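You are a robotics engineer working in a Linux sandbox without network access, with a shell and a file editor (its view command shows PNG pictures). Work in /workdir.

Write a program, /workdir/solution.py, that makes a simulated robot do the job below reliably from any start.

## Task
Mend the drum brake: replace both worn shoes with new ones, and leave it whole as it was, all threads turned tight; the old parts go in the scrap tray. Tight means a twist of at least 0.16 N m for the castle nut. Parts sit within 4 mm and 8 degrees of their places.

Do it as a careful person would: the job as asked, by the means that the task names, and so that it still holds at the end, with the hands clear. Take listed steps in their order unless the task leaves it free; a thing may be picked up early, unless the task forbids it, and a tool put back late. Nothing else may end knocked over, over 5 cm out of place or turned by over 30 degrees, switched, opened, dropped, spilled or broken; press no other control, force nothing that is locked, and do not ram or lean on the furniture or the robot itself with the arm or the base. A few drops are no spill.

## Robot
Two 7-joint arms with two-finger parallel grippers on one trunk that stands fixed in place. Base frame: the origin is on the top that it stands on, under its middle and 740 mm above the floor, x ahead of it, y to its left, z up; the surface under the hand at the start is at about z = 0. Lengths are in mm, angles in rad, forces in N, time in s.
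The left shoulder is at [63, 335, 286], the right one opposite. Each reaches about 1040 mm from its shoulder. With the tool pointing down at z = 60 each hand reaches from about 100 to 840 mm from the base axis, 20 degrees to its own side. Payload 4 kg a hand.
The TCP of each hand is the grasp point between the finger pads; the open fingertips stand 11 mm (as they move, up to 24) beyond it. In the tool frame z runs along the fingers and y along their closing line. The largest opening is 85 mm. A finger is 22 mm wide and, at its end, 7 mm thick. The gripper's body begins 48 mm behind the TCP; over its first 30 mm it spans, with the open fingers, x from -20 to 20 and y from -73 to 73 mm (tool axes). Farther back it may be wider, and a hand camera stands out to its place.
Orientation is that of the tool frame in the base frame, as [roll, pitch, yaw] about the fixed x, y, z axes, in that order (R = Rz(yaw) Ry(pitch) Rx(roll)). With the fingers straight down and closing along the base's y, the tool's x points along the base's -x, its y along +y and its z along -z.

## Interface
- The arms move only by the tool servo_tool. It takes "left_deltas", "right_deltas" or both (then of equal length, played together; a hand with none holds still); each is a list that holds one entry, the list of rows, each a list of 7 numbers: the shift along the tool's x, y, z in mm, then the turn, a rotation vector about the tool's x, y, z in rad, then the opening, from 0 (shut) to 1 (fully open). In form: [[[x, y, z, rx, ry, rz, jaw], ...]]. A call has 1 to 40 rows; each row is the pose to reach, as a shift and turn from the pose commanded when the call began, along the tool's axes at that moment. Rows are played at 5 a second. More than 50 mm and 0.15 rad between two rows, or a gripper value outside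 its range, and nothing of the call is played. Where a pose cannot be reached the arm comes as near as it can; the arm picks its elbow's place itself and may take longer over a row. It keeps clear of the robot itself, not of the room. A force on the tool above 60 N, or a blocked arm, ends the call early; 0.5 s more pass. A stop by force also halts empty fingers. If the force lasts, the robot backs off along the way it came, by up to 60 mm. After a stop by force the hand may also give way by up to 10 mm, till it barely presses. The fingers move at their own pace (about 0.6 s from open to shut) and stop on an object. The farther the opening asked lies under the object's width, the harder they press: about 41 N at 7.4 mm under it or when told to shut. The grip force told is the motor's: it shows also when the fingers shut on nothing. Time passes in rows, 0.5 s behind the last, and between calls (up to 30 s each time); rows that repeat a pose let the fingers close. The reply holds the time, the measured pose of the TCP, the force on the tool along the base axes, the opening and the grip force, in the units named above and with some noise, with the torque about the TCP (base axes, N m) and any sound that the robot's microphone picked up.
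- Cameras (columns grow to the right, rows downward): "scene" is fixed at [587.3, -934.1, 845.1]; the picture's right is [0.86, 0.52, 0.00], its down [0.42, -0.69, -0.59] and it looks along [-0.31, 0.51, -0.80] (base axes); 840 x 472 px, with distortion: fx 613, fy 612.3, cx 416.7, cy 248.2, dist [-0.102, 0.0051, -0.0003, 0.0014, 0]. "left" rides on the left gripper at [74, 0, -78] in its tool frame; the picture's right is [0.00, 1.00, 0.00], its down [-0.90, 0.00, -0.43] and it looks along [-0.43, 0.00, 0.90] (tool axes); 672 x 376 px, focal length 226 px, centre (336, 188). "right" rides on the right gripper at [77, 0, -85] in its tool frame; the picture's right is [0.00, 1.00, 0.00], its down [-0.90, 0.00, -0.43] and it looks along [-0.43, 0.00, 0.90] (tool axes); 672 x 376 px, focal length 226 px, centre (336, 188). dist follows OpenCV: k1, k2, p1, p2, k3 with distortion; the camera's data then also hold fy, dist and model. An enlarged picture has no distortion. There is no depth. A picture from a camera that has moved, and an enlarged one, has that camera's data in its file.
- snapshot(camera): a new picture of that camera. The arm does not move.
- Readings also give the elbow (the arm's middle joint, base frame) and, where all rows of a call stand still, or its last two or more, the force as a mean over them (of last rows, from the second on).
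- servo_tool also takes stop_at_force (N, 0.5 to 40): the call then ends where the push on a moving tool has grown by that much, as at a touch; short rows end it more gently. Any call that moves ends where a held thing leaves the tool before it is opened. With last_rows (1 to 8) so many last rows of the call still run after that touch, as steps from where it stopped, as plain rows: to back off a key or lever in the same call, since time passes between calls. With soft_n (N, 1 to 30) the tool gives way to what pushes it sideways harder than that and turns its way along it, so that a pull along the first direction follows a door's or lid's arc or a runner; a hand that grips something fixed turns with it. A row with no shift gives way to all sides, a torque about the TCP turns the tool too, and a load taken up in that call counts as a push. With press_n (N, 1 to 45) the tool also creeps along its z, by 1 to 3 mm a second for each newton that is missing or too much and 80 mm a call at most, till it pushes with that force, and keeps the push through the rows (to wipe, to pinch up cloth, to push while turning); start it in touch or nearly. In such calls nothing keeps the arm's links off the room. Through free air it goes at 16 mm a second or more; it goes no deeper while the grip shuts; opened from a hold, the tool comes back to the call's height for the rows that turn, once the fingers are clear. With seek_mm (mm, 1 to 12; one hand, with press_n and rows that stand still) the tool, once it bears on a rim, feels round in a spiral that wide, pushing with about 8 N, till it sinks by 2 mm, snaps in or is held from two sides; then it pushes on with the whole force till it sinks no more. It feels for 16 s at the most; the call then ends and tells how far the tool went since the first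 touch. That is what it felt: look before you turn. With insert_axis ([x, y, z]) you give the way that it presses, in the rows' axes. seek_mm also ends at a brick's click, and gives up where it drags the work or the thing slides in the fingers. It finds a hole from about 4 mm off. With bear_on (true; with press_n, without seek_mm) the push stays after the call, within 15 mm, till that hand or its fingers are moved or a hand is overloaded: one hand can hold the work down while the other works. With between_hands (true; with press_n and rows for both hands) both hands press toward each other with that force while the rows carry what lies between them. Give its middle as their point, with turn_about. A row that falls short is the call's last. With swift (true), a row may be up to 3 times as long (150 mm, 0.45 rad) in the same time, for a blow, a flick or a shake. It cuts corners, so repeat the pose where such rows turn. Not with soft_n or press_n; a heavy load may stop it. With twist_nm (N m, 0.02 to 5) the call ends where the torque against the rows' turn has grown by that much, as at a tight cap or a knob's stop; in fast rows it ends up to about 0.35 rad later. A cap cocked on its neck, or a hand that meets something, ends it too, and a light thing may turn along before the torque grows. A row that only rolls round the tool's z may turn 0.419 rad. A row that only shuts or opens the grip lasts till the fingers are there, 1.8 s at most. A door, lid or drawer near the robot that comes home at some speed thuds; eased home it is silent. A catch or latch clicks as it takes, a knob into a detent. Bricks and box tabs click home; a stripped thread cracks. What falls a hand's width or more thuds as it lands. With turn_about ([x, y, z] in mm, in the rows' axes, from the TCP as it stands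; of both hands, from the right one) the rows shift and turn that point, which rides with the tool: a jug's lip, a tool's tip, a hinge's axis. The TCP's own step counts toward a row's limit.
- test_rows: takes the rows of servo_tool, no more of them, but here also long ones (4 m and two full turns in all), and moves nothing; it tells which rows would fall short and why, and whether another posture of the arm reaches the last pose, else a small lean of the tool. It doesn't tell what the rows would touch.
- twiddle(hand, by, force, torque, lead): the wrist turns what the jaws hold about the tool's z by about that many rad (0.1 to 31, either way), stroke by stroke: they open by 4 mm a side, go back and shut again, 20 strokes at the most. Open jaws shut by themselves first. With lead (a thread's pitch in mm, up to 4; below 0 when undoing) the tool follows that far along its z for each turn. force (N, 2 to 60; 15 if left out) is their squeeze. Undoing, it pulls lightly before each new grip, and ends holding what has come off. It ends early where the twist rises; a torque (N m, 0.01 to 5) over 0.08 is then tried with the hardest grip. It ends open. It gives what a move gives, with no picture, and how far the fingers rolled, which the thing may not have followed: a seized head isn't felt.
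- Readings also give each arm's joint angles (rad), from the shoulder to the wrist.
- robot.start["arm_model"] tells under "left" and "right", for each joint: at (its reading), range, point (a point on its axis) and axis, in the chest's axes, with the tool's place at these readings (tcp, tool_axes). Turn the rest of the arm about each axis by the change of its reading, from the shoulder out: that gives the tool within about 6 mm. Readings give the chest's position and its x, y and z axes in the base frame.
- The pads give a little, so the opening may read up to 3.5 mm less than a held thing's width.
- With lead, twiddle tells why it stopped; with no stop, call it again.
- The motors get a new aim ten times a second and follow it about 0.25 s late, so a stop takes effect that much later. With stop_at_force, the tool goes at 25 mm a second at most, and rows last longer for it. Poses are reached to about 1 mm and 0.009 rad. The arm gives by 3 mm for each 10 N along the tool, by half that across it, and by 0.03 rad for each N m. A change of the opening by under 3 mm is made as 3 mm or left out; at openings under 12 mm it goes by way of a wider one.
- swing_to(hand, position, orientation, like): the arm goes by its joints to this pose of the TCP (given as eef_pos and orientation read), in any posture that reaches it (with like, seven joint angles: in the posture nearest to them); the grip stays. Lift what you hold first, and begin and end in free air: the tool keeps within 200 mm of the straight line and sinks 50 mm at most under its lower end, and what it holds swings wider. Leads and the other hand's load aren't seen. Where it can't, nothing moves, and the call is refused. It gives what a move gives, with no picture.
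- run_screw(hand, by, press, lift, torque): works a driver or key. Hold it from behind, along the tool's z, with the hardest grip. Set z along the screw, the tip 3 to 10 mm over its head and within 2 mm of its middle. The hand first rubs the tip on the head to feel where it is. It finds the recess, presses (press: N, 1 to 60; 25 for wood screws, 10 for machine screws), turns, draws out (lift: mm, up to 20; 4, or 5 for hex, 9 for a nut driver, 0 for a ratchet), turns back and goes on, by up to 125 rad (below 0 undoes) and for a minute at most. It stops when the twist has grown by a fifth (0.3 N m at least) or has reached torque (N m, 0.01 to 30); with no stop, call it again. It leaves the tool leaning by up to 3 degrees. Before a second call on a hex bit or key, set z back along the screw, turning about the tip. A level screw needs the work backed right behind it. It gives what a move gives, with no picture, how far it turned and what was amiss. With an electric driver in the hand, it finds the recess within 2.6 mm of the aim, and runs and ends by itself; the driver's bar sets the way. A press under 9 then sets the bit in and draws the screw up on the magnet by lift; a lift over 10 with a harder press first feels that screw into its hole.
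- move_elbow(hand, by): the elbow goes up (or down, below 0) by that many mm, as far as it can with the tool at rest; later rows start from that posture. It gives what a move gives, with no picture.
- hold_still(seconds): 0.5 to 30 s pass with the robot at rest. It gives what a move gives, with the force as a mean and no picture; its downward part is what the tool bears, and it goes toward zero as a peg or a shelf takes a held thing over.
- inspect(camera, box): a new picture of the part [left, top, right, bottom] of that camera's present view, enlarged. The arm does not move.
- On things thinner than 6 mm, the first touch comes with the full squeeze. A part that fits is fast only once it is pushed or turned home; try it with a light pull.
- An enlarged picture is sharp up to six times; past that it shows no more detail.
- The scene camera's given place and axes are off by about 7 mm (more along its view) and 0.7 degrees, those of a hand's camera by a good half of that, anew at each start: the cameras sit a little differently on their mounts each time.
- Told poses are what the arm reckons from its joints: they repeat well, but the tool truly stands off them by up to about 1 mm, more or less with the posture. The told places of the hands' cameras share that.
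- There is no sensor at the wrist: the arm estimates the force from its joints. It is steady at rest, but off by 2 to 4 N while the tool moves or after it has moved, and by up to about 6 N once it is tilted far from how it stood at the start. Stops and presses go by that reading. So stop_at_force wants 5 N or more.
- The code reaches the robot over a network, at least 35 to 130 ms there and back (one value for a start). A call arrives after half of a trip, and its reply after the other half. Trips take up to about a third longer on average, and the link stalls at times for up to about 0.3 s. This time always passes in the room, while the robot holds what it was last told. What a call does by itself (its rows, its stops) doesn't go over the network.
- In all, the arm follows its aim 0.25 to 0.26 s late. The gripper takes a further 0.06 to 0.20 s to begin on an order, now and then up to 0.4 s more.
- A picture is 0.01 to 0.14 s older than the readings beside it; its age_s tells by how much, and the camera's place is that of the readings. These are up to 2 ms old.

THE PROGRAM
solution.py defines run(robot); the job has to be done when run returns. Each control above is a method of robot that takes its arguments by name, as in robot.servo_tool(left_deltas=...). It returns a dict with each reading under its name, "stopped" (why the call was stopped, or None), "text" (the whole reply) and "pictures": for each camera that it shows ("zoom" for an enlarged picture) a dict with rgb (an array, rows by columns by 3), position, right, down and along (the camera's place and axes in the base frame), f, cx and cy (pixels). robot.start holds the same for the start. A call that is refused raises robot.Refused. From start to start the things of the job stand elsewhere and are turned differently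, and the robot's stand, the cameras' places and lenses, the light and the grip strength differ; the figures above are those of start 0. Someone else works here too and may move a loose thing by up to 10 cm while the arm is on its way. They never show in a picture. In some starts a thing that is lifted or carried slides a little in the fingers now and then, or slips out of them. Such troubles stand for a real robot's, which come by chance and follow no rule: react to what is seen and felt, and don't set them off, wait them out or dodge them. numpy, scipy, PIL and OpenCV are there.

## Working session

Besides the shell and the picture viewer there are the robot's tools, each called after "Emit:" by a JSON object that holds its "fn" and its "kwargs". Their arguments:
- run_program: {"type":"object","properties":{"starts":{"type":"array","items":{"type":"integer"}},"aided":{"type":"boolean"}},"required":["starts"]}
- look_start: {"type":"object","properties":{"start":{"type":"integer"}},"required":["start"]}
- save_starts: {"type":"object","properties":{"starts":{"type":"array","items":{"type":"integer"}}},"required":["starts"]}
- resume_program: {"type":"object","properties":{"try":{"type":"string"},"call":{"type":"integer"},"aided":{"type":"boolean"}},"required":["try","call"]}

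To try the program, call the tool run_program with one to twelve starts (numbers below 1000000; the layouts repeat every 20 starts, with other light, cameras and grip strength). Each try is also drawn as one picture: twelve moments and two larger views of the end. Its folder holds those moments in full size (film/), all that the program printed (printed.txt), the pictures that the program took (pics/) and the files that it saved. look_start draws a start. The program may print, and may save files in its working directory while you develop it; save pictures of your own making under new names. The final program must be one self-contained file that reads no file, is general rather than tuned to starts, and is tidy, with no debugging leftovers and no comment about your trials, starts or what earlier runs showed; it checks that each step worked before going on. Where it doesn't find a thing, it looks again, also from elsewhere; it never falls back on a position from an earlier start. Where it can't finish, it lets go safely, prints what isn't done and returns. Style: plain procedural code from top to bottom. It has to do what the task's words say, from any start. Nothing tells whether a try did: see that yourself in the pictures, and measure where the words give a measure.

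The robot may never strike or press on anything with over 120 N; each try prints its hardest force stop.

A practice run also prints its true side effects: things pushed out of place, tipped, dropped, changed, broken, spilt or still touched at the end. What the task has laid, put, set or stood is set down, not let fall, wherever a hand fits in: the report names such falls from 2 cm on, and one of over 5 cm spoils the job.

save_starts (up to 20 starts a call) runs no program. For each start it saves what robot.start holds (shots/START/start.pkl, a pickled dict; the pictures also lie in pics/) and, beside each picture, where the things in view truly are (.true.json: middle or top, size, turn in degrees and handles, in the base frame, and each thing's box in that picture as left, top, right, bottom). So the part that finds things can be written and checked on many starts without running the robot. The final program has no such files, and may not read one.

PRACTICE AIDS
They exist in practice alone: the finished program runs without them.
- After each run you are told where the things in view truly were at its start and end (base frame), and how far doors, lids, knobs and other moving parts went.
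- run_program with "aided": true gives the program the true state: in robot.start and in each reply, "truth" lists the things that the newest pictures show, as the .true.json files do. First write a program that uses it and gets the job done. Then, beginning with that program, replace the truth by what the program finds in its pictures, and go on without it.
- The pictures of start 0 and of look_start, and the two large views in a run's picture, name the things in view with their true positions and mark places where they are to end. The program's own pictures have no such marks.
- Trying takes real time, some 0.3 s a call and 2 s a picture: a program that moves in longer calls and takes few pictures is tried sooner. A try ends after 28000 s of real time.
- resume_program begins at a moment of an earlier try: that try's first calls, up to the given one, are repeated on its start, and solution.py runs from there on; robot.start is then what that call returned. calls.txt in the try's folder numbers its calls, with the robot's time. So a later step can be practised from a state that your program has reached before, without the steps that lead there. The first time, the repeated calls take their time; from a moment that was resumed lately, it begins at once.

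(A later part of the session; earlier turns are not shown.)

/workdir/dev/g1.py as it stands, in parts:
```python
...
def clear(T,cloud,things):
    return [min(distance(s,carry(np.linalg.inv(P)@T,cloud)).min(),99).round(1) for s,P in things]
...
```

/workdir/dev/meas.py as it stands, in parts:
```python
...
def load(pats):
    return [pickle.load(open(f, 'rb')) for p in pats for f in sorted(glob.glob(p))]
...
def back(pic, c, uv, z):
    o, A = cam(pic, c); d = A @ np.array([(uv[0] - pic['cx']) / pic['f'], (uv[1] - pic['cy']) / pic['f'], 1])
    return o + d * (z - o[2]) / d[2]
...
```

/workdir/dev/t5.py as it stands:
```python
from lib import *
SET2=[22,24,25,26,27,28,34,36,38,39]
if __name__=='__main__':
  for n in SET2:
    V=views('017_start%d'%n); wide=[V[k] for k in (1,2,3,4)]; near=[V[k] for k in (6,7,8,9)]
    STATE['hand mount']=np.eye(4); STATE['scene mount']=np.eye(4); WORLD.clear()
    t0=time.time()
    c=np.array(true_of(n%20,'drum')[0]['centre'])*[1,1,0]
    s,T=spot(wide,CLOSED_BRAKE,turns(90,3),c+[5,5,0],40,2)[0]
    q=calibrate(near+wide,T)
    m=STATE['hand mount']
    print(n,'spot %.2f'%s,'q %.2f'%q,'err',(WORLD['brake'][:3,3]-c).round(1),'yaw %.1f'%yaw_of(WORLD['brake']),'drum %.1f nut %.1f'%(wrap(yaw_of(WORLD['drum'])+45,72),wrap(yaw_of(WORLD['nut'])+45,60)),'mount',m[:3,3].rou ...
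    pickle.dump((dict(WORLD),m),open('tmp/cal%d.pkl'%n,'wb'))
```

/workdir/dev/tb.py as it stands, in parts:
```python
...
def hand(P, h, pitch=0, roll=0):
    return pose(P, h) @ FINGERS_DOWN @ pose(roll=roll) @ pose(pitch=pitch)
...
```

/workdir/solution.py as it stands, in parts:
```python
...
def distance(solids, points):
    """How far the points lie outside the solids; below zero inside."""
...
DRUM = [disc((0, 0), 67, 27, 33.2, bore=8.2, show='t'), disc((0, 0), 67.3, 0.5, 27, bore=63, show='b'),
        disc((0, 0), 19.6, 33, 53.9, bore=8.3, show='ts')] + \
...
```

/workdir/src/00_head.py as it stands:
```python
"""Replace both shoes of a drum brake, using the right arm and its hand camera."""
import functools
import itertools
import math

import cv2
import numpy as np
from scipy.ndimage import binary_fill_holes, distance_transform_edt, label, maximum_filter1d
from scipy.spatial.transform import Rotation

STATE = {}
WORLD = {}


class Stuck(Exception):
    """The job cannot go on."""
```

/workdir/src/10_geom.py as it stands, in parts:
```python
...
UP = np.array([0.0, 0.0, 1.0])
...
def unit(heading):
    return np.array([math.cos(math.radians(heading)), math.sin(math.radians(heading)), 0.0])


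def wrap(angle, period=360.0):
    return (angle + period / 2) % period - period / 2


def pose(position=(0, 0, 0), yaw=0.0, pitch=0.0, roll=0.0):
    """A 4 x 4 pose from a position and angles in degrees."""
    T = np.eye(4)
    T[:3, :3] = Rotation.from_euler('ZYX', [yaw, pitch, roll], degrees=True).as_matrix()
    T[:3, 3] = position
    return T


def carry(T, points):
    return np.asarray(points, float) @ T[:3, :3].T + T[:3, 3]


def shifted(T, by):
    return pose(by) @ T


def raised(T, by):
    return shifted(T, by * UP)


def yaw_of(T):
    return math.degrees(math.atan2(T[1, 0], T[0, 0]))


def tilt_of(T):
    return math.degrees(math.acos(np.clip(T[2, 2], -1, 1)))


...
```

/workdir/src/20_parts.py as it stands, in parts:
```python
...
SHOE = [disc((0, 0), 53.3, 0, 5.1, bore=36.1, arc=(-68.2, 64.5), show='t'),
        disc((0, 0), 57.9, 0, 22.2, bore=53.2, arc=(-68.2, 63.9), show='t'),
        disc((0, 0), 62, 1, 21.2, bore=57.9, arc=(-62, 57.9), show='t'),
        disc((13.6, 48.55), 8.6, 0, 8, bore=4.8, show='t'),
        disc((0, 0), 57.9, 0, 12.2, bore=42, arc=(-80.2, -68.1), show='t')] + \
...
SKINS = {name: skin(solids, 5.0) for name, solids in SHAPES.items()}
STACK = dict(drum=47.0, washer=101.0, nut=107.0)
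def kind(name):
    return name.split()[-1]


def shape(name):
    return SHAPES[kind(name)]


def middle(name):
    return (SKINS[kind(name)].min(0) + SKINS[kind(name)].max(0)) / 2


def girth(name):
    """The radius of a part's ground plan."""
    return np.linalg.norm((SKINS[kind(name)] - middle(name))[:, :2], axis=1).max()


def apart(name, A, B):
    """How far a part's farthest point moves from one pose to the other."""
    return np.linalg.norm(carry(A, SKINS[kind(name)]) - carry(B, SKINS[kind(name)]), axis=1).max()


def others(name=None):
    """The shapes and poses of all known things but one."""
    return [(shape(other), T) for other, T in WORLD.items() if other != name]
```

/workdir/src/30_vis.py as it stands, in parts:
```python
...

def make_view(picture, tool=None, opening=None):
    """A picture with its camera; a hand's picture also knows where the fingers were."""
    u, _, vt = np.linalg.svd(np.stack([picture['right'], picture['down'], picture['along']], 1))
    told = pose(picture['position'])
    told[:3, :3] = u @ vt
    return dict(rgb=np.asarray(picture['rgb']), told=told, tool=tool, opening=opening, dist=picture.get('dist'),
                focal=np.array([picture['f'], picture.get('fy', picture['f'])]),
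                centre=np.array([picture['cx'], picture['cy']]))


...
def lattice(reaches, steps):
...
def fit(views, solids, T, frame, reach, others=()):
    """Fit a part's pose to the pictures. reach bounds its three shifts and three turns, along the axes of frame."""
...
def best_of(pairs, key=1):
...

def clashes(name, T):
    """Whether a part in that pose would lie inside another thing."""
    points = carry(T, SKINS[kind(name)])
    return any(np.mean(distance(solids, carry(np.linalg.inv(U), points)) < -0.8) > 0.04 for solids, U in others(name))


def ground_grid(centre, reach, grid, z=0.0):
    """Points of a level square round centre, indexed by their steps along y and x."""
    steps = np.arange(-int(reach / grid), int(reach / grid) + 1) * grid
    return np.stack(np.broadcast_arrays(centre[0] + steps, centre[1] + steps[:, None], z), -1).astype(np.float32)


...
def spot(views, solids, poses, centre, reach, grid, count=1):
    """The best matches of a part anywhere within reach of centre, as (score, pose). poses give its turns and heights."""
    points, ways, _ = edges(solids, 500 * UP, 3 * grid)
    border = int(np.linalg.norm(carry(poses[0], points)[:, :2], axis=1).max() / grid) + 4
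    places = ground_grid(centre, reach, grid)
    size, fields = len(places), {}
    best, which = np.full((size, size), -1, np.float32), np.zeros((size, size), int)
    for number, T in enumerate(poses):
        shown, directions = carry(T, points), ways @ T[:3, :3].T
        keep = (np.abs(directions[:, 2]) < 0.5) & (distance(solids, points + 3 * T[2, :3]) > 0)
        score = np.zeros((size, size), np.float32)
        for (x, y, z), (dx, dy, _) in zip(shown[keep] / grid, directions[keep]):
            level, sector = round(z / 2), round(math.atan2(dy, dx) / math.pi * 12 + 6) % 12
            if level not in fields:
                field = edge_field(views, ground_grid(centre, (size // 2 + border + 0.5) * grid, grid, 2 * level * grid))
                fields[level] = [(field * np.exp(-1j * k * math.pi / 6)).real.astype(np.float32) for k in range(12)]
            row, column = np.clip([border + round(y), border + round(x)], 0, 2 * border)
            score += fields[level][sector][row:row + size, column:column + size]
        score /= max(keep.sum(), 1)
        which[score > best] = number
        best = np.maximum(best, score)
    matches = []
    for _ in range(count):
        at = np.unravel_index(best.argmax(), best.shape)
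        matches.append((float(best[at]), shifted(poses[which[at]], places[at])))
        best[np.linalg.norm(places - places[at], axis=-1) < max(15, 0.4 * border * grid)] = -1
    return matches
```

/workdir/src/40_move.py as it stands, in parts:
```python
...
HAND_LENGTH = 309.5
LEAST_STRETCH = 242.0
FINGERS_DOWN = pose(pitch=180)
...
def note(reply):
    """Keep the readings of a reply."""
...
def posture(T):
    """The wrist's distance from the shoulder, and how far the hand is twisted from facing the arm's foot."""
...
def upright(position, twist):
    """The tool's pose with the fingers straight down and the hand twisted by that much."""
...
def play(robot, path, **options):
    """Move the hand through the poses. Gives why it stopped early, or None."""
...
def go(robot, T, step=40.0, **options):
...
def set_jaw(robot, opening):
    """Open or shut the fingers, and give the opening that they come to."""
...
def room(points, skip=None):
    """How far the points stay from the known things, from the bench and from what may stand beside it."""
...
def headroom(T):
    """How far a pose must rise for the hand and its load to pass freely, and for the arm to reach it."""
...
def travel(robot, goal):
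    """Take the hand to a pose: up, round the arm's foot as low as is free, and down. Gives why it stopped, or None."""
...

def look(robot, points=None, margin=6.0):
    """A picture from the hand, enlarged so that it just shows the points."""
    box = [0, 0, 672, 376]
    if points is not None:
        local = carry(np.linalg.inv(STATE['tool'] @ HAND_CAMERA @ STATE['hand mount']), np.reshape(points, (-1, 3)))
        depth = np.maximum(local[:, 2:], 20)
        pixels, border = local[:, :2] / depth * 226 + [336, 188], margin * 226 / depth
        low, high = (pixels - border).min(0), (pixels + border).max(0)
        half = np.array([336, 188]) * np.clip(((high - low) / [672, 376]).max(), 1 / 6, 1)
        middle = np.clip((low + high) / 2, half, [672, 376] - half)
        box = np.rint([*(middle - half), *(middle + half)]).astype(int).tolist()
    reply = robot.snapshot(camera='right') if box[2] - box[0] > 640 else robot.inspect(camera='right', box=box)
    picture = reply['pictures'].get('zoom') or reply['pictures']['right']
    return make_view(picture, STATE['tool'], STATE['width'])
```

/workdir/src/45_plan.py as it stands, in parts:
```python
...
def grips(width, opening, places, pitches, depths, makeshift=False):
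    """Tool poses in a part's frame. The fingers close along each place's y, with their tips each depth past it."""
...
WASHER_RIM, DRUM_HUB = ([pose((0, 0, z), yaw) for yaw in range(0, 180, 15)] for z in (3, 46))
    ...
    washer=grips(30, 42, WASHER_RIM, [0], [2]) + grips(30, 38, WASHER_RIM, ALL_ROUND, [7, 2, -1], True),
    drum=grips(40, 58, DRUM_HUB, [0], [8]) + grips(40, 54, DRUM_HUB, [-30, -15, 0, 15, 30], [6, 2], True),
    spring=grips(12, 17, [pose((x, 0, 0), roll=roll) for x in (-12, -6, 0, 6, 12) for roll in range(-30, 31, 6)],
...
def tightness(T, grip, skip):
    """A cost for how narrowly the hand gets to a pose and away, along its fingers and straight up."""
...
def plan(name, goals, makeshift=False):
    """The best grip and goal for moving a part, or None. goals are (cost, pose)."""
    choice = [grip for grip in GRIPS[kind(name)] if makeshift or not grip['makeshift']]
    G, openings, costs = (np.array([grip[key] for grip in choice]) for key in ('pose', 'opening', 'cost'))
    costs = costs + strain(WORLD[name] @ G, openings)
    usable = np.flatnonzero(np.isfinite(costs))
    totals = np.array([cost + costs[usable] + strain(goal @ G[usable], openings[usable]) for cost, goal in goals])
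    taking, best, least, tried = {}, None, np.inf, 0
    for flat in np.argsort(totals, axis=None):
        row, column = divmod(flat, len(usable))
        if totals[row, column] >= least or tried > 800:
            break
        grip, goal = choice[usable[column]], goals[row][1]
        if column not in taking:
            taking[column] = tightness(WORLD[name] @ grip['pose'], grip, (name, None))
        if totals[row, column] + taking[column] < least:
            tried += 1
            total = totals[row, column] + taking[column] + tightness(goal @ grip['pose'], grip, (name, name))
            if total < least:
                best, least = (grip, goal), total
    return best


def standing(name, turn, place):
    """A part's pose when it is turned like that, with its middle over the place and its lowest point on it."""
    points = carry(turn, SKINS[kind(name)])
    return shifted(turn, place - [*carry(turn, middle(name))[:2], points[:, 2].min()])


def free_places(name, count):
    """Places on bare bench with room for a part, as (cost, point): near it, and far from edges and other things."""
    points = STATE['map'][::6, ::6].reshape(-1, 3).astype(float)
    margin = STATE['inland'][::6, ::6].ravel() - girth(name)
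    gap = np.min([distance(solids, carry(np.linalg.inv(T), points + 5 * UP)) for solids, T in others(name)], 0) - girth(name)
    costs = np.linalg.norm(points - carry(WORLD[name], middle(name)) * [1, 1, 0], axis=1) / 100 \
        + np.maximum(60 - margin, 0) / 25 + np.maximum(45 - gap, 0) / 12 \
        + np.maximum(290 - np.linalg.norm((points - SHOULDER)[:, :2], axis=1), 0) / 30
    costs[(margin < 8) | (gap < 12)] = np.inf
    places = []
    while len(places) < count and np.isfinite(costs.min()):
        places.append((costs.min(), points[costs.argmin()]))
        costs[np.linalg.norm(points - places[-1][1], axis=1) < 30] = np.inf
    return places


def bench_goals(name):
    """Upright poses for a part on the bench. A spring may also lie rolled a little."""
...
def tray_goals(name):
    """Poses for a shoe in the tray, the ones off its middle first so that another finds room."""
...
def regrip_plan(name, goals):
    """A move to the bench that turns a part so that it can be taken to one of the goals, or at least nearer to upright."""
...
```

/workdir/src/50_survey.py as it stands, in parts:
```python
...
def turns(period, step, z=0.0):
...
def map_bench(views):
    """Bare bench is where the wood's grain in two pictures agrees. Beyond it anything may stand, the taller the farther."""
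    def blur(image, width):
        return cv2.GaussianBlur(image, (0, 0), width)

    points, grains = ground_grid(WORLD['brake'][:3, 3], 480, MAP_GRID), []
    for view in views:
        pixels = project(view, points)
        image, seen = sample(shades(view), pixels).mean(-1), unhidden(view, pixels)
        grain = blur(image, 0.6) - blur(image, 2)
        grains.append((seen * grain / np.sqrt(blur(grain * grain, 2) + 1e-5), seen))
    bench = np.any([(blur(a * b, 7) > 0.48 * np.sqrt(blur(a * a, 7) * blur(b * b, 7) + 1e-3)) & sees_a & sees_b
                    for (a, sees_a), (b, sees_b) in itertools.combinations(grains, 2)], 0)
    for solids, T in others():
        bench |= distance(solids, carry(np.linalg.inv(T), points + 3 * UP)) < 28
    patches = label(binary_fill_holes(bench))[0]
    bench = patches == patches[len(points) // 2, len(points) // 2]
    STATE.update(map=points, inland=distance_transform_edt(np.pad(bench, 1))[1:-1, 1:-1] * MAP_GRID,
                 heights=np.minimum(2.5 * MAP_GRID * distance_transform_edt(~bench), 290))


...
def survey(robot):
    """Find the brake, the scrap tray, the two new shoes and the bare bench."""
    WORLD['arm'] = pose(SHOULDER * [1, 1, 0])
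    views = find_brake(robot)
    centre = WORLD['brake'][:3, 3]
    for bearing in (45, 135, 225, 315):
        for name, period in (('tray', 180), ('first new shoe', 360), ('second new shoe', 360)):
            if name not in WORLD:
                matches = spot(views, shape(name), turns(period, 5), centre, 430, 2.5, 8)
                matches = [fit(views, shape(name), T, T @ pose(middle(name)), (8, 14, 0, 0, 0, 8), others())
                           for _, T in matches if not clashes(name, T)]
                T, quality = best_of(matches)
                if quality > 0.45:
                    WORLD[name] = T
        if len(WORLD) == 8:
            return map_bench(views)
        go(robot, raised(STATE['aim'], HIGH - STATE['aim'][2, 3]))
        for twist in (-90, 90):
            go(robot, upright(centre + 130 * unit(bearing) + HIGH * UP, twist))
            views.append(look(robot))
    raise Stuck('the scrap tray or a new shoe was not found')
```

```bash
cd /workdir; python3 - <<'E'
p='/workdir/src/50_survey.py'; s=open(p).read()
s=s.replace("label(binary_fill_holes(bench))[0]","label(bench)[0]")
s=s.replace('''                matches = spot(views, shape(name), turns(period, 5), centre, 430, 2.5, 8)
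                matches = [fit(views, shape(name), T, T @ pose(middle(name)), (8, 14, 0, 0, 0, 8), others())
                           for _, T in matches if not clashes(name, T)]
                T, quality = best_of(matches)
                if quality > 0.45:
                    WORLD[name] = T
''','''                matches = []
                for score, T in spot(views, shape(name), turns(period, 5), centre, 430, 2.5, 5):
                    T, quality = fit(views, shape(name), T, T, (5, 5, 0, 0, 0, 10), others())
                    matches.append((T, (score + quality) * (not clashes(name, T))))
                T, score = best_of(matches)
                if score > (1.0 if name == 'tray' else 0.8):
                    WORLD[name] = T
''')
s=s.replace('''    raise Stuck('the scrap tray or a new shoe was not found')
''','''    raise Stuck('the scrap tray or a new shoe was not found')


def inner_parts(brake):
    """Where the worn shoes and the springs belong on a brake."""
    return {f'{which} {name}': brake @ pose(yaw=yaw) @ pose(place) for which, yaw in (('first', 0), ('second', 180))
            for name, place in (('worn shoe', (0, 0, 45)), ('spring', (0, 30.2, 66)))}


def look_inside(robot):
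    """Find which way round the shoes and springs lie in the open brake."""
    brake, views = WORLD['brake'], []
    for twist in (-45, 45, 135, -135):
        visit(robot, upright(brake[:3, 3] + 165 * UP, twist) @ pose((-25, 0, 0)))
        views.append(look(robot, brake[:3, 3] + 60 * UP, 70))
        trials = []
        for turned in (brake, brake @ pose(yaw=90)):
            WORLD.update(inner_parts(turned), brake=turned)
            fits = {name: fit(views, shape(name), T, T, (3, 3, 0, 0, 0, 3), others(name)) for name, T in inner_parts(turned).items()}
            trials.append(({'brake': turned, **{name: T for name, (T, _) in fits.items()}}, np.mean([q for _, q in fits.values()])))
        found, quality = best_of(trials)
        WORLD.update(found)
        if quality > GOOD_FIT:
            return
    raise Stuck('the shoes and springs were not found in the brake')
''')
open(p,'w').write(s)
p='/workdir/src/00_head.py'; s=open(p).read()
s=s.replace("binary_fill_holes, ","")
open(p,'w').write(s)
p='/workdir/src/30_vis.py'; s=open(p).read()
s=s.replace("def make_view(","GOOD_FIT = 0.5\n\n\ndef make_view(",1)
open(p,'w').write(s)
p='/workdir/src/40_move.py'; s=open(p).read()
s=s.replace('''def look(robot''','''def visit(robot, T):
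    """Take the hand to a pose, or to the lowest free place above it."""
    return travel(robot, raised(T, headroom(T)))


def look(robot''')
open(p,'w').write(s)
E
cat > src/55_find.py <<'E'
# ---------------------------------------------------------------- finding a part again

def level_frame(name, T):
    return pose(carry(T, middle(name)), yaw_of(T))


def glance(robot, name):
    """Look whether a part lies where it is thought to. Corrects its pose, and tells whether it was close by."""
    T = WORLD[name]
    view = look(robot, carry(T, SKINS[kind(name)]), 8)
    reach = (5, 5, 0, 12 * (kind(name) == 'spring'), 0, 6 * (kind(name) != 'washer'))
    found, quality = fit([view], shape(name), T, level_frame(name, T), reach, others(name))
    if quality > GOOD_FIT:
        WORLD[name] = found
    return quality > GOOD_FIT and apart(name, T, found) < 5


def search(robot, name):
    raise Stuck(f'the {name} was not found')


E
cat > src/60_handle.py <<'E'
# ---------------------------------------------------------------- taking and putting

STAND_BACK = pose((0, 0, -60))
VIEWPOINT = pose((-30, 0, -75))


def holding():
    """Whether the part is still between the fingers. One that has left them is thought to lie under the hand."""
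    if STATE['held'] and STATE['width'] < 5:
        WORLD[STATE['held']], STATE['held'] = held_pose(), None
    return STATE['held'] is not None


def held_pose():
    return STATE['tool'] @ np.linalg.inv(STATE['grip'])


def let_go(robot, opening):
    """Open the fingers and draw them back."""
    if STATE['held']:
        WORLD[STATE['held']], STATE['held'] = held_pose(), None
    set_jaw(robot, opening)
    go(robot, STATE['aim'] @ STAND_BACK, 8)


def on_spindle(T):
    return np.linalg.norm(carry(np.linalg.inv(WORLD['brake']), T[:3, 3])[:2]) < 3 and tilt_of(T) < 8


def turn_nut(robot, by, torque):
    """Turn the nut with the wrist until the robot tells why it stopped."""
    for _ in range(6):
        reply = note(robot.twiddle(hand='right', by=by, force=25, lead=math.copysign(1.5, by), torque=torque))
        STATE['aim'] = STATE['tool']
        if 'off its thread' in reply['text'] or 'twist' in (reply['stopped'] or ''):
            break
    return reply['stopped'] or ''


def take(robot, name, grip):
    """Grip a part and lift it clear; the nut is unscrewed first. Tells whether it is in the hand."""
    at = WORLD[name] @ grip['pose']
    go(robot, at @ STAND_BACK, 20)
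    go(robot, at, 4, stop_at_force=7)
    if np.linalg.norm(STATE['tool'][:3, 3] - at[:3, 3]) < 2.5:
        if name == 'nut' and on_spindle(WORLD[name]):
            turn_nut(robot, -31, 1.0)
        if abs(set_jaw(robot, 0) - grip['width']) < 4:
            STATE['held'], STATE['grip'] = name, np.linalg.inv(WORLD.pop(name)) @ at
            if not go(robot, raised(STATE['aim'], headroom(STATE['aim'])), 5, stop_at_force=20) or not holding():
                return holding()
    let_go(robot, grip['opening'])
    return False


def check_grip(robot):
    """Look how the part sits between the fingers, where it may have slid or swung."""
    name, T = STATE['held'], held_pose()
    view = look(robot, carry(T, SKINS[kind(name)]), 8)
    pads = STATE['tool'] @ pose((0, 0, 20))
    flat, flat_quality = fit([view], shape(name), T, pose(pads[:3, 3]), (2.5, 2.5, 0, 0, 0, 3 * (name != 'washer')))
    swung, _ = fit([view], shape(name), flat, pads, (6, 0, 6, 0, 10, 0))
    free, quality = fit([view], shape(name), swung, pads, (1.5, 1.5, 1.5, 2, 2, 2 * (name != 'washer')))
    T, quality = best_of([(flat, flat_quality), (free, quality - 0.06)])
    if quality > 0.4:
        STATE['grip'] = np.linalg.inv(T) @ STATE['tool']


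def lower(robot, goal, force):
    """Bring the held part straight down on a pose until it bears. Gives how far above it that is."""
    go(robot, raised(goal, held_pose()[2, 3] - goal[2, 3]) @ STATE['grip'], 10)
    go(robot, raised(goal, -3) @ STATE['grip'], 2.5, stop_at_force=force)
    return held_pose()[2, 3] - goal[2, 3]


def put(robot, grip, goal, fitted):
    """Carry the held part to a pose and set it down. A part that is fitted over pins is felt into place."""
    name = STATE['held']
    if name == 'nut' and fitted:
        goal = raised(goal, 15.5)
    above = raised(goal @ STATE['grip'], headroom(goal @ STATE['grip']))
    travel(robot, above)
    for side in (0, 0, 1, 2, 3, 4) if fitted else (0,):
        if holding():
            check_grip(robot)
            height = lower(robot, shifted(goal, unit(90 * side) * (side > 0)), 10 if fitted else 6)
        if not holding():
            return
        if height < 2.5 or not fitted or side == 4:
            break
        go(robot, raised(STATE['aim'], above[2, 3] - STATE['aim'][2, 3]), 5)
    if name == 'nut' and fitted:
        STATE['tight'] = turn_nut(robot, 31, 0.3)
    let_go(robot, grip['opening'])


def move(robot, name, goals, arrived, fitted=False):
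    """Bring a part to one of the poses that goals() gives, until a look shows that it has arrived."""
    for _ in range(12):
        direct = plan(name, goals(), not fitted)
        choice = direct or regrip_plan(name, goals())
        if not choice:
            raise Stuck(f'there is no way to grip the {name}')
        grip, goal = choice
        STATE['jaw'] = grip['opening']
        visit(robot, WORLD[name] @ grip['pose'] @ VIEWPOINT)
        if not glance(robot, name):
            search(robot, name)
        else:
            if take(robot, name, grip):
                put(robot, grip, goal, fitted and direct)
            visit(robot, STATE['aim'] @ pose((-30, 0, -15)))
            if not glance(robot, name):
                search(robot, name)
        if arrived(WORLD[name]):
            return
    raise Stuck(f'the {name} could not be brought to its place')


E
cat > src/70_job.py <<'E'
# ---------------------------------------------------------------- the job

def park(robot, name):
    """Lay a part on free bench."""
    def parked(T):
        points = carry(T, SKINS[kind(name)])
        return points[:, 2].min() < 3 and tilt_of(T) < (35 if kind(name) == 'spring' else 6) and room(points + 12 * UP, name) > 5

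    move(robot, name, lambda: bench_goals(name), parked)


def in_tray(T):
    points = carry(np.linalg.inv(WORLD['tray']) @ T, SKINS['shoe'])
    return (np.abs(points[:, :2]) < [85, 80]).all() and points[:, 2].min() < 30


def scrap(robot, name):
    """Lay a worn shoe in the scrap tray."""
    move(robot, name, lambda: tray_goals(name), in_tray)


def refit(robot, name, seats, play):
    """Put a part on one of its seats, to within that play."""
    move(robot, name, lambda: [(k, T) for k, T in enumerate(seats)], lambda T: min(apart(name, T, U) for U in seats) < play, True)


def spring_seats(shoes, side):
    """A spring's two ways to lie on the pins of the shoes as they stand."""
    a, b = carry(WORLD[shoes[0]], (33.2, 30.2 * side, 21)), carry(WORLD[shoes[1]], (33.2, -30.2 * side, 21))
    yaw = math.degrees(math.atan2(*(side * (a - b))[1::-1]))
    return [pose((a + b) / 2, yaw + turn) for turn in (0, 180)]


def run(robot):
    STATE.update({'hand mount': np.eye(4), 'held': None, 'jaw': 85.0})
    WORLD.clear()
    note(robot.start)
    STATE['aim'] = STATE['tool']
    survey(robot)
    homes = {name: WORLD[name] for name in STACK}
    WORLD.update(inner_parts(WORLD['brake']))
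    for name in ('nut', 'washer', 'drum'):
        park(robot, name)
    look_inside(robot)
    for name in ('first spring', 'second spring'):
        park(robot, name)
    seats = [WORLD['first worn shoe'], WORLD['second worn shoe']]
    for name in ('first worn shoe', 'second worn shoe'):
        scrap(robot, name)
    shoes = ['first new shoe', 'second new shoe']
    for name, seat in zip(shoes, seats):
        refit(robot, name, [seat], 1.5)
    for name, side in (('first spring', 1), ('second spring', -1)):
        refit(robot, name, spring_seats(shoes, side), 3)
    for name in ('drum', 'washer'):
        refit(robot, name, [homes[name]], 2.5)
    move(robot, 'nut', lambda: [(0, homes['nut'])], lambda T: STATE.get('tight'), True)
    visit(robot, upright(WORLD['brake'][:3, 3] + 250 * UP, 0))
E
cat > dev/trace.py <<'E'


# ---- debugging wrappers (development only)
import pickle, time, copy
np.set_printoptions(suppress=True, linewidth=220)
S = {'n': 0, 'calls': 0, 'truth': []}
def say(T):
    return 'None' if T is None else '%s y%.1f t%.1f' % (T[:3, 3].round(1), yaw_of(T), tilt_of(T))
def tr(name):
    T = WORLD[name] if name in WORLD else held_pose(); c = carry(T, middle(name))
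    L = [t for t in S['truth'] if kind(name) in t['name'] and 'centre' in t and 'plate' not in t['name']]
    if not L: return ''
    t = min(L, key=lambda t: np.linalg.norm(c - t['centre']))
    return ' TRUE d%s y%s t%s' % ((c - t['centre']).round(1), t['yaw'], t.get('tilt'))
def log(*a): print('%3d %4.0f' % (S['calls'], S.get('clock', 0)), *a, flush=True)
def wrapfn(name, after):
    f = globals()[name]
    def g(*a, **k):
        S['q'] = [] if name in ('glance', 'check_grip', 'look_inside') else S.get('q', []); t0 = time.process_time()
        r = f(*a, **k); S['dt'] = time.process_time() - t0; after(r, *a, **k); return r
    globals()[name] = g
def qs(): return 'q ' + ' '.join('%.2f' % q for q in S['q'][-8:]) + ' v%d' % S['n']
wrapfn('fit', lambda r, *a, **k: S['q'].append(r[1]))
def _look(v, *a, **k):
    S['n'] += 1
    pickle.dump(dict(v, world=dict(WORLD), mount=STATE['hand mount'], held=STATE.get('held'), grip=STATE.get('grip'), truth=S['truth']), open('v%03d.pkl' % S['n'], 'wb'))
wrapfn('look', _look)
wrapfn('glance', lambda r, robot, name: log('  glance', name, bool(r), say(WORLD[name]), qs(), tr(name)))
def _cg(r, robot):
    D = np.linalg.inv(S['G0'] @ pose((0, 0, 20))) @ STATE['grip'] @ pose((0, 0, 20))
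    log('  grip', D[:3, 3].round(1), Rotation.from_matrix(D[:3, :3]).as_rotvec(degrees=True).round(1), qs(), 'w', STATE['width'], tr(STATE['held']))
wrapfn('check_grip', _cg)
def _take(r, robot, name, grip): S['G0'] = STATE.get('grip'); log('  take', name, r, 'w', STATE['width'], 'z %.0f' % STATE['tool'][2, 3])
wrapfn('take', _take)
wrapfn('lower', lambda r, *a: log('  lower %.1f' % r, 'F', STATE['force']))
def _plan(r, name, goals, makeshift=False):
    if r is None: return log('plan', name, 'NONE', len(goals), '%.0fs' % S['dt'])
    g, goal = r; A, B = WORLD[name] @ g['pose'], goal @ g['pose']
    log('plan', name, 'to', say(goal), 'G', g['pose'][:3, 3].round(0), g['pose'][:3, 2].round(2), 'mk' * g['makeshift'], 'post', np.round(posture(A)), np.round(posture(B)), 'tight %.1f %.1f' % (tightness(A, g, (name, None)), tightness(B, g, (name, name))), '%.0fs' % S['dt'])
wrapfn('plan', _plan)
wrapfn('calibrate', lambda r, *a: log('calibrate %.2f' % r, say(WORLD['brake']), STATE['hand mount'][:3, 3].round(1)))
wrapfn('survey', lambda r, *a: log('survey', *[n + ' ' + say(WORLD[n]) for n in WORLD if 'new' in n or n == 'tray']))
wrapfn('look_inside', lambda r, *a: log('inside', qs(), *[(np.linalg.inv(T) @ WORLD[n])[:2, 3].round(1).tolist() + [round(yaw_of(np.linalg.inv(T) @ WORLD[n]), 1)] for n, T in inner_parts(WORLD['brake']).items()]))
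wrapfn('search', lambda r, robot, name: log('  SEARCH', name, say(WORLD[name]), '%.0fs' % S['dt'], tr(name)))
_move = move
def move(robot, name, *a, **k):
    pickle.dump((dict(WORLD), {k: v.astype(np.float32) if k in ('inland', 'heights') else v for k, v in STATE.items() if k != 'map'}), open('s%03d.pkl' % S['calls'], 'wb'))
    return _move(robot, name, *a, **k)
def hook(robot):
    for name in ('servo_tool', 'twiddle', 'inspect', 'snapshot', 'hold_still', 'move_elbow', 'swing_to', 'test_rows'):
        def wrapcall(f, name):
            def g(*a, **k):
                r = f(*a, **k); S['calls'] += 1; S['clock'] = r.get('clock', S.get('clock', 0))
                if r.get('pictures'): S['truth'] = r.get('truth', [])
                extra = [l for l in r['text'].split('\n') if not l.startswith(('left_', 'right_', 'clock', 'chest', 'right joints', 'stopped', 'truth'))] if not r.get('pictures') else []
                if name == 'twiddle': log('    twiddle', k['by'], r['right_eef_pos'], 'w', r['right_width'], 'M', r['right_moment'], r['stopped'], extra)
                elif extra or (r['stopped'] and 'force on the tool changed' not in r['stopped']): log('    !', (r['stopped'] or '')[:90], str(extra)[:200], r.get('right_eef_pos'))
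                if 'right_elbow' in r and (r['right_elbow'][2] < 520 or abs(wrap(STATE['wrist roll'] - posture(STATE['tool'])[1])) > 80) and S['calls'] > S.get('warned', 0) + 8:
                    S['warned'] = S['calls']; log('    elbow', r['right_elbow'], np.degrees(r['right_joint angles']).round(0))
                return r
            return g
        setattr(robot, name, wrapcall(getattr(robot, name), name))
_run = run
def run(robot):
    hook(robot); _run(robot)
E
cat > dev/t8.py <<'E'
from lib import *
from t5 import SET2
def say(T): return '%s y%.0f' % (T[:3, 3].round(0), yaw_of(T))
def do(name, goals, fitted=False):
    t0=time.time(); r=plan(name,goals,not fitted); tag=''
    if r is None:
        r=regrip_plan(name,goals); tag='REGRIP'
        if r is None: print('  ',name,'NONE'); return
        WORLD[name]=r[1]; r=plan(name,goals,not fitted)
        if r is None: print('  ',name,'NONE after regrip'); return
    g,goal=r; A,B=WORLD[name]@g['pose'],goal@g['pose']
    print('  ',name,tag,say(goal),'G',g['pose'][:3,3].round(0),g['pose'][:3,2].round(2),'mk'*g['makeshift'],np.round(posture(A)),np.round(posture(B)),'tight %.1f %.1f'%(tightness(A,g,(name,None)),tightness(B,g,(name,name))),'%.0fs'%(time.time()-t0))
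    WORLD[name]=goal
for n in map(int,sys.argv[1:]):
    W,St=pickle.load(open('tmp/sur%d.pkl'%n,'rb')); WORLD.clear(); WORLD.update(W); STATE.update(St); print(n)
    WORLD['brake']=WORLD['brake']@pose(yaw=-90); WORLD.update(inner_parts(WORLD['brake'])); H=dict(WORLD)
    for name in ('nut','washer','drum','first spring','second spring'): do(name,bench_goals(name))
    for name in ('first worn shoe','second worn shoe'): do(name,tray_goals(name))
    for k in ('first','second'): do(k+' new shoe',[(0,H[k+' worn shoe'])],True)
    for name in ('first spring','second spring'): do(name,[(0,H[name]),(1,H[name]@pose(yaw=180))],True)
    for name in ('drum','washer','nut'): do(name,[(0,H[name])],True)
E
python3 dev/t8.py 26 24
```

```text
26
   nut  [ 370. -457.    0.] y60 G [-0. -0. 26.] [ 0.  0. -1.]  [257.  -6.] [338.  -8.] tight 0.6 0.6 6s
   washer  [ 370. -265.   -0.] y60 G [ 0. -0. 25.] [-0.  0. -1.]  [253.   9.] [320.   3.] tight 1.2 1.9 55s
   drum  [ 442. -577.   -0.] y60 G [-0. -0. 61.] [ 0.  0. -1.]  [242.   3.] [462. -12.] tight 0.1 0.0 1s
   first spring  [ 310. -181.    6.] y30 G [ 6.  9. 21.] [-0.   -0.41 -0.91]  [344. -59.] [303.  -5.] tight 2.3 0.4 18s
   second spring  [ 574. -493.    6.] y150 G [-6.  7. 21.] [ 0.24 -0.3  -0.92]  [260.   4.] [621. -12.] tight 2.6 0.8 5s
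   first worn shoe  [ 70. -48.   4.] y-45 G [57. -5. 35.] [-0.06 -0.3  -0.95]  [331.  37.] [321. -33.] tight 1.7 0.0 1s
   second worn shoe  [ 182. -159.    4.] y135 G [ 54. -19.  35.] [ 0.06  0.3  -0.95]  [281.  17.] [330. -24.] tight 1.7 0.0 1s
   first new shoe  [ 262. -361.   45.] y-45 G [56.  9. 35.] [-0.   -0.41 -0.91]  [496. -31.] [346.  41.] tight 1.8 0.1 2s
   second new shoe  [ 262. -361.   45.] y135 G [56. -9. 35.] [ 0.    0.41 -0.91]  [447. -17.] [288.  23.] tight 1.8 0.1 1s
   first spring  [ 283. -339.   66.] y-45 G [ 9.  7. 22.] [-0.12 -0.31 -0.94]  [341.   1.] [343. -51.] tight 2.6 1.5 11s
   second spring  [ 240. -382.   66.] y135 G [-6.  7. 21.] [ 0.24 -0.3  -0.92]  [621. -12.] [260.   4.] tight 2.6 2.5 8s
   drum  [ 262. -361.   47.] y99 G [-0. -0. 61.] [ 0.  0. -1.]  [462. -12.] [242.   3.] tight 0.1 0.0 0s
   washer  [ 262. -361.  101.] y45 G [ 0. -0. 25.] [-0.  0. -1.]  [320.   3.] [253.   9.] tight 1.9 1.2 2s
   nut  [ 262. -361.  107.] y75 G [-0. -0. 26.] [ 0.  0. -1.]  [338.  -8.] [257.  -6.] tight 0.6 0.6 0s
24
   nut  [ 393. -504.    0.] y60 G [-0. -0. 26.] [ 0.  0. -1.]  [291.   1.] [379.  -2.] tight 0.6 0.6 4s
   washer  [ 465. -432.   -0.] y60 G [ 0. -0. 25.] [-0.  0. -1.]  [287.   0.] [420.  14.] tight 1.2 1.9 52s
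   drum NONE
   first spring NONE
   second spring NONE
   first worn shoe NONE
   second worn shoe NONE
   first new shoe NONE
   second new shoe NONE
   first spring NONE
   second spring NONE
   drum  [ 297. -396.   47.] y99 G [-0. -0. 61.] [ 0.  0. -1.]  [279.  10.] [279.  10.] tight 0.1 0.0 1s
   washer  [ 297. -396.  101.] y45 G [ 0. -0. 25.] [-0.  0. -1.]  [420.  14.] [287.   0.] tight 1.9 1.2 2s
   nut  [ 297. -396.  107.] y75 G [-0. -0. 26.] [ 0.  0. -1.]  [379.  -2.] [291.   1.] tight 0.6 0.6 0s
```

```bash
cd /workdir; python3 - <<'E'
p='/workdir/src/45_plan.py'; s=open(p).read()
a=s.index("    taking, best, least, tried"); b=s.index("def standing")
s=s[:a]+'''    taking, best, least, checks = {}, None, np.inf, 1500
    for flat in np.argsort(totals, axis=None):
        row, column = divmod(flat, len(usable))
        if totals[row, column] >= least or checks <= 0:
            break
        grip, goal = choice[usable[column]], goals[row][1]
        if column not in taking:
            taking[column], checks = tightness(WORLD[name] @ grip['pose'], grip, (name, None)), checks - 1
        if totals[row, column] + taking[column] < least:
            total, checks = totals[row, column] + taking[column] + tightness(goal @ grip['pose'], grip, (name, name)), checks - 1
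            if total < least - 0.3:
                best, least, checks = (grip, goal), total, min(checks, 100)
    return best


'''+s[b:]
s=s.replace("grips(40, 58, DRUM_HUB, [0], [8])","grips(40, 58, DRUM_HUB, [-8, 0, 8], [8])")
s=s.replace('''    gap = np.min([distance(solids, carry(np.linalg.inv(T), points + 5 * UP)) for solids, T in others(name)], 0) - girth(name)
''','''    things = others(name) + [(DRUM, T) for T in STATE['kept for the drum'] if name != 'drum']
    gap = np.min([distance(solids, carry(np.linalg.inv(T), points + 5 * UP)) for solids, T in things], 0) - girth(name)
''')
s=s.replace("np.maximum(45 - gap, 0) / 12","np.maximum(38 - gap, 0) / 10")
open(p,'w').write(s)
p='/workdir/src/50_survey.py'; s=open(p).read()
s=s.replace("> 0.48 * np.sqrt","> 0.4 * np.sqrt")
open(p,'w').write(s)
p='/workdir/src/40_move.py'; s=open(p).read()
s=s.replace("LEAST_STRETCH = 242.0","LEAST_STRETCH = 240.0")
open(p,'w').write(s)
p='/workdir/src/60_handle.py'; s=open(p).read()
s=s.replace("direct = plan(name, goals(), not fitted)","direct = plan(name, goals()) or (None if fitted else plan(name, goals(), True))")
open(p,'w').write(s)
p='/workdir/src/70_job.py'; s=open(p).read()
s=s.replace("'held': None,","'held': None, 'kept for the drum': [],")
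s=s.replace('''    for name in ('nut', 'washer', 'drum'):
        park(robot, name)
''','''    STATE['kept for the drum'] = [pose(place) for _, place in free_places('drum', 1)]
    for name in ('nut', 'washer', 'drum'):
        park(robot, name)
    STATE['kept for the drum'] = []
''')
open(p,'w').write(s)
p='/workdir/dev/t8.py'; s=open(p).read()
s=s.replace("r=plan(name,goals,not fitted); tag","r=plan(name,goals); tag")
s=s.replace("    for name in ('nut','washer','drum','first spring','second spring'): do(name,bench_goals(name))","""    STATE['kept for the drum']=[]; STATE['kept for the drum']=[pose(p) for _,p in free_places('drum',1)]
    for name in ('nut','washer','drum','first spring','second spring'):
        do(name,bench_goals(name))
        if name=='drum': STATE['kept for the drum']=[]""")
s=s.replace("    print('  ',name,tag,say(goal)","    if len(sys.argv)<3 or tag or time.time()-t0>8 or name=='drum': print('  ',name,tag,say(goal)")
open(p,'w').write(s)
E
python3 dev/t7.py | cut -c1-30; python3 dev/t8.py 24 39 22 25 26 27 28 34 36 38; echo 'cat src/*.py dev/trace.py > solution.py' > mk.sh; sh mk.sh
```

```text
22 q 0.81 nut 0.0 | tray e 0.0
24 q 0.80 nut 0.0 | tray e 0.0
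25 q 0.75 nut -0.3 | tray e 2.
26 q 0.78 nut -0.0 | tray e 0.
27 q 0.82 nut -0.0 | tray e 0.
28 q 0.76 nut 0.1 | tray e 0.0
34 q 0.79 nut -0.1 | tray e 1.
36 q 0.82 nut 0.3 | tray e 0.0
38 q 0.78 nut 0.0 | tray e 0.0
39 q 0.71 nut 0.2 | tray e 0.0
24
   drum  [ 441. -492.   -0.] y90 G [-0. -0. 61.] [ 0.  0. -1.]  [279.  -5.] [422.  -7.] tight 0.1 0.0 1s
   drum  [ 297. -396.   47.] y99 G [-0. -0. 61.] [ 0.  0. -1.]  [422.  -7.] [279.  -5.] tight 0.1 0.0 0s
39
   drum  [ 392. -672.   -0.] y60 G [-0. -0. 61.] [ 0.  0. -1.]  [278.  10.] [484.   1.] tight 0.1 0.0 0s
   first new shoe NONE
   second new shoe NONE
   drum  [ 296. -396.   47.] y99 G [-0. -0. 61.] [ 0.  0. -1.]  [484.   1.] [278.  10.] tight 0.1 0.0 0s
22
   drum  [ 381. -216.   -0.] y120 G [-0. -0. 61.] [ 0.  0. -1.]  [279.   9.] [351.  -5.] tight 0.1 0.0 0s
   drum  [ 297. -396.   47.] y99 G [-0. -0. 61.] [ 0.  0. -1.]  [351.  -5.] [279.   9.] tight 0.1 0.0 0s
25
   drum  [ 549. -612.   -0.] y90 G [-0. -0. 61.] [ 0.  0. -1.]  [279.  -6.] [571.  -0.] tight 0.1 0.0 1s
   drum  [ 297. -396.   47.] y99 G [-0. -0. 61.] [ 0.  0. -1.]  [571.  -0.] [279.  -6.] tight 0.1 0.0 0s
26
   drum  [ 418. -529.   -0.] y90 G [-1. -2. 60.] [ 0.04  0.13 -0.99]  [280.   2.] [460.  13.] tight 0.1 0.0 0s
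   drum  [ 262. -361.   47.] y99 G [-1. -2. 60.] [ 0.04  0.13 -0.99]  [460.  13.] [280.   2.] tight 0.1 0.0 0s
27
   drum  [ 620. -455.   -0.] y120 G [-0. -0. 61.] [ 0.  0. -1.]  [361. -12.] [580.  -2.] tight 0.2 0.0 1s
   drum  [ 368. -467.   47.] y99 G [-0. -0. 61.] [ 0.  0. -1.]  [580.  -2.] [361. -12.] tight 0.2 0.0 0s
28
   drum  [ 477. -683.   -0.] y90 G [-0. -0. 61.] [ 0.  0. -1.]  [319.  -1.] [553.  10.] tight 0.1 0.0 1s
   drum  [ 333. -431.   47.] y99 G [-0. -0. 61.] [ 0.  0. -1.]  [553.  10.] [319.  -1.] tight 0.1 0.0 0s
34
   drum  [ 583. -503.   -0.] y90 G [-0. -0. 61.] [ 0.  0. -1.]  [361.   3.] [557. -12.] tight 0.1 0.0 1s
   drum  [ 367. -467.   47.] y99 G [-0. -0. 61.] [ 0.  0. -1.]  [557. -12.] [361.   3.] tight 0.1 0.0 0s
36
   drum  [ 548. -479.   -0.] y90 G [-0. -0. 61.] [ 0.  0. -1.]  [318.  -1.] [517. -13.] tight 0.1 0.0 1s
   drum  [ 332. -431.   47.] y99 G [-0. -0. 61.] [ 0.  0. -1.]  [517. -13.] [318.  -1.] tight 0.1 0.0 0s
38
   drum  [ 357. -600.   -0.] y60 G [-0. -0. 61.] [ 0.  0. -1.]  [278.  10.] [410.  -3.] tight 0.1 0.0 1s
   drum  [ 297. -396.   47.] y99 G [-0. -0. 61.] [ 0.  0. -1.]  [410.  -3.] [278.  10.] tight 0.1 0.0 0s
```

View /workdir/tmp/a.png

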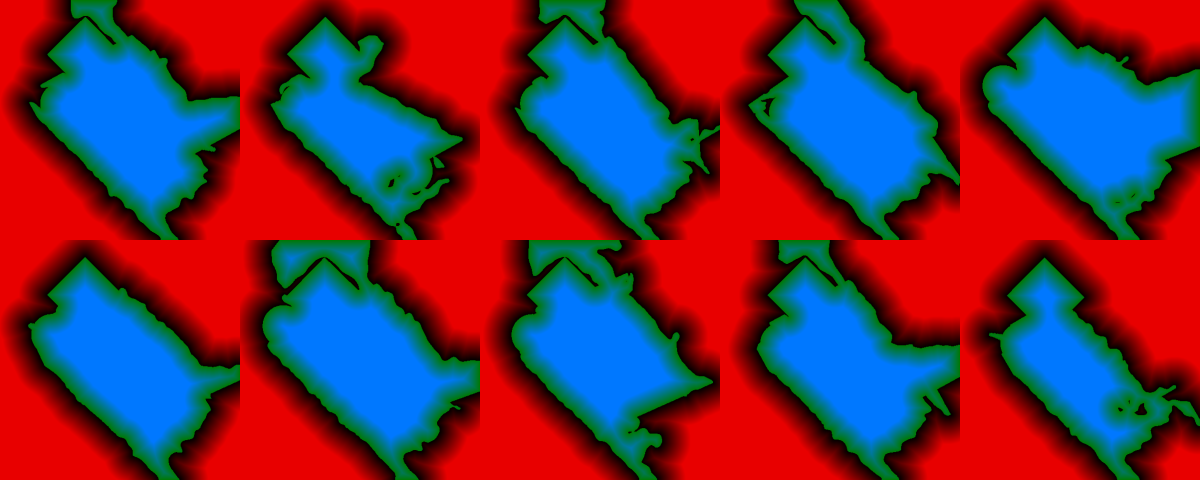

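```bash
cd /workdir; python3 - <<'E'
p='/workdir/src/30_vis.py'; s=open(p).read()
a=s.index("def clashes"); b=s.index("def ground_grid")
s=s[:a]+s[b:]
open(p,'w').write(s)
p='/workdir/src/20_parts.py'; s=open(p).read()
s+='''def clashes(name, T):
    """Whether a part in that pose would lie inside another thing."""
    points = SKINS[kind(name)]
    points = (points[:, None] + 1.1 * np.vstack([np.eye(3), -np.eye(3)])).reshape(-1, 3)
    points = carry(T, points[distance(shape(name), points) < -0.5] if kind(name) != 'shoe' else points[distance(SHOE, points) < -0.5])
    return any(np.mean(distance(solids, carry(np.linalg.inv(U), points)) < -0.4) > 0.05 for solids, U in others(name))


'''
s=s.replace('''    points = SKINS[kind(name)]
    points = (points[:, None] + 1.1 * np.vstack([np.eye(3), -np.eye(3)])).reshape(-1, 3)
    points = carry(T, points[distance(shape(name), points) < -0.5] if kind(name) != 'shoe' else points[distance(SHOE, points) < -0.5])
    return any(np.mean(distance(solids, carry(np.linalg.inv(U), points)) < -0.4) > 0.05 for solids, U in others(name))''','''    inner = (SKINS[kind(name)][:, None] + lattice([1.2] * 3, [1.2] * 3)).reshape(-1, 3)
    inner = carry(T, inner[distance(shape(name), inner) < -1])
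    return any(np.mean(distance(solids, carry(np.linalg.inv(U), inner)) < 0) > 0.06 for solids, U in others(name))''')
open(p,'w').write(s)
E
sh mk.sh
```

```text
(no output)
```

Emit:
{"fn": "run_program", "kwargs": {"starts": [23], "aided": true}}

```text
start 23: the program crashed; ended at 697 s after 217 calls; force stops 0; side effects: none; picture: runs/018_start23/film.png
truly, at the start (base frame, mm): new brake shoe middle [454.0, -372.0, 14.0], turned 55.0 degrees; new brake shoe middle [339.0, -619.0, 14.0], turned 31.0 degrees; brake drum middle [297.0, -396.0, 74.0], turned -45.0 degrees; thick brass washer middle [297.0, -396.0, 104.0], turned -45.0 degrees; castle nut middle [297.0, -396.0, 114.0], turned -45.0 degrees; scrap tray top [159.0, -138.0, 4.0], turned -45.0 degrees; leaflet middle [585.0, -197.0, 133.0], turned -42.0 degrees
truly, at the end (base frame, mm): new brake shoe middle [273.0, -372.0, 59.0], turned 135.0 degrees; green return spring middle [281.0, -423.0, 70.0], turned -45.0 degrees; new brake shoe middle [320.0, -419.0, 59.0], turned -46.0 degrees; green return spring middle [574.0, -433.0, 6.0], turned 0.0 degrees; brake drum middle [441.0, -529.0, 27.0], turned -54.0 degrees; thick brass washer middle [249.0, -540.0, 3.0], turned -90.0 degrees; castle nut middle [382.0, -288.0, 8.0], turned -30.0 degrees; worn shoe middle [130.0, -107.0, 18.0], turned -45.0 degrees; worn shoe middle [194.0, -171.0, 18.0], turned 135.0 degrees; scrap tray top [159.0, -138.0, 4.0], turned -45.0 degrees; leaflet middle [585.0, -197.0, 133.0], turned -42.0 degrees; scrap tray middle [159.0, -138.0, 18.0], turned -45.0 degrees
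0 G [-3.  7. 22.] [ 0.12 -0.31 -0.94]  post [340.  10.] [272.   4.] tight 2.6 2.6 3s
178  614   glance first spring True [ 324.1 -204.1    4.4] y-149.8 t7.0 q 0.76 v39  TRUE d[ 0.1 -0.1 -1.6] y30.0 t0
182  623   take first spring True w 12.4 z 69
185  630   grip [ 1.9  0.2 -0.3] [0.  0.  0.1] q 0.56 0.59 0.58 v40 w 12.4  TRUE d[-0.4  2.2 -3.4] y-44.0 t13
188  637   lower 4.3 F [ 0.4 -1.5  0.5]
190  640   grip [ 3.   0.2 -0.4] [-0.  -0.1 -0.3] q 0.51 0.58 0.56 v41 w 12.0  TRUE d[-0.8  3.3 -4.5] y-45.0 t23
193  648   lower 3.8 F [0.9 0.4 1.7]
195  651   grip [ 5.2  0.1 -0.7] [0.1 0.2 0.6] q 0.45 0.49 0.44 v42 w 11.6  TRUE d[-2.8  5.2 -4. ] y-45.0 t23
198  659   lower 3.1 F [-0.7 -0.9 -0.6]
200  662   grip [ 3.3  0.4 -0.7] [ 0.3  1.5 -0.3] q 0.40 0.50 0.49 v43 w 11.6  TRUE d[-1.   3.8 -4.7] y-46.0 t23
203  670   lower 3.9 F [-0.9 -0.3 -1.5]
205  673   grip [ 2.5  0.4 -0.6] [ 0.2  1.3 -1.1] q 0.40 0.50 0.45 v44 w 11.6  TRUE d[-1.   3.5 -4.5] y-45.0 t24
208  680   lower 4.1 F [ 0.1 -0.7 -0.7]
210  683   grip [ 5.8  0.4 -1. ] [ 0.3  1.5 -0.4] q 0.54 0.57 0.52 v45 w 11.6  TRUE d[-2.9  5.5 -4.9] y-44.0 t25
213  691   lower 1.3 F [ 1.  -1.9 -0.5]
217  697   glance first spring False [ 280.4 -420.9   67.5] y137.2 t3.3 q 0.64 v46  TRUE d[-0.6  2.1 -2.5] y-45.0 t7
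Traceback (most recent call last):
  File "solution.py", line 1200, in run
    hook(robot); _run(robot)
                 ~~~~^^^^^^^
  File "solution.py", line 1131, in run
    refit(robot, name, spring_seats(shoes, side), 3)
    ~~~~~^^^^^^^^^^^^^^^^^^^^^^^^^^^^^^^^^^^^^^^^^^^
  File "solution.py", line 1099, in refit
    move(robot, name, lambda: [(k, T) for k, T in enumerate(seats)], lambda T: min(apart(name, T, U) for U in seats) < play, True)
    ~~~~^^^^^^^^^^^^^^^^^^^^^^^^^^^^^^^^^^^^^^^^^^^^^^^^^^^^^^^^^^^^^^^^^^^^^^^^^^^^^^^^^^^^^^^^^^^^^^^^^^^^^^^^^^^^^^^^^^^^^^^^^^
  File "solution.py", line 1183, in move
    return _move(robot, name, *a, **k)
  File "solution.py", line 1070, in move
    search(robot, name)
    ~~~~~~^^^^^^^^^^^^^
  File "solution.py", line 1155, in g
    r = f(*a, **k); S['dt'] = time.process_time() - t0; after(r, *a, **k); return r
  File "solution.py", line 954, in search
    raise Stuck(f'the {name} was not found')
<run_path>.Stuck: the first spring was not found
```

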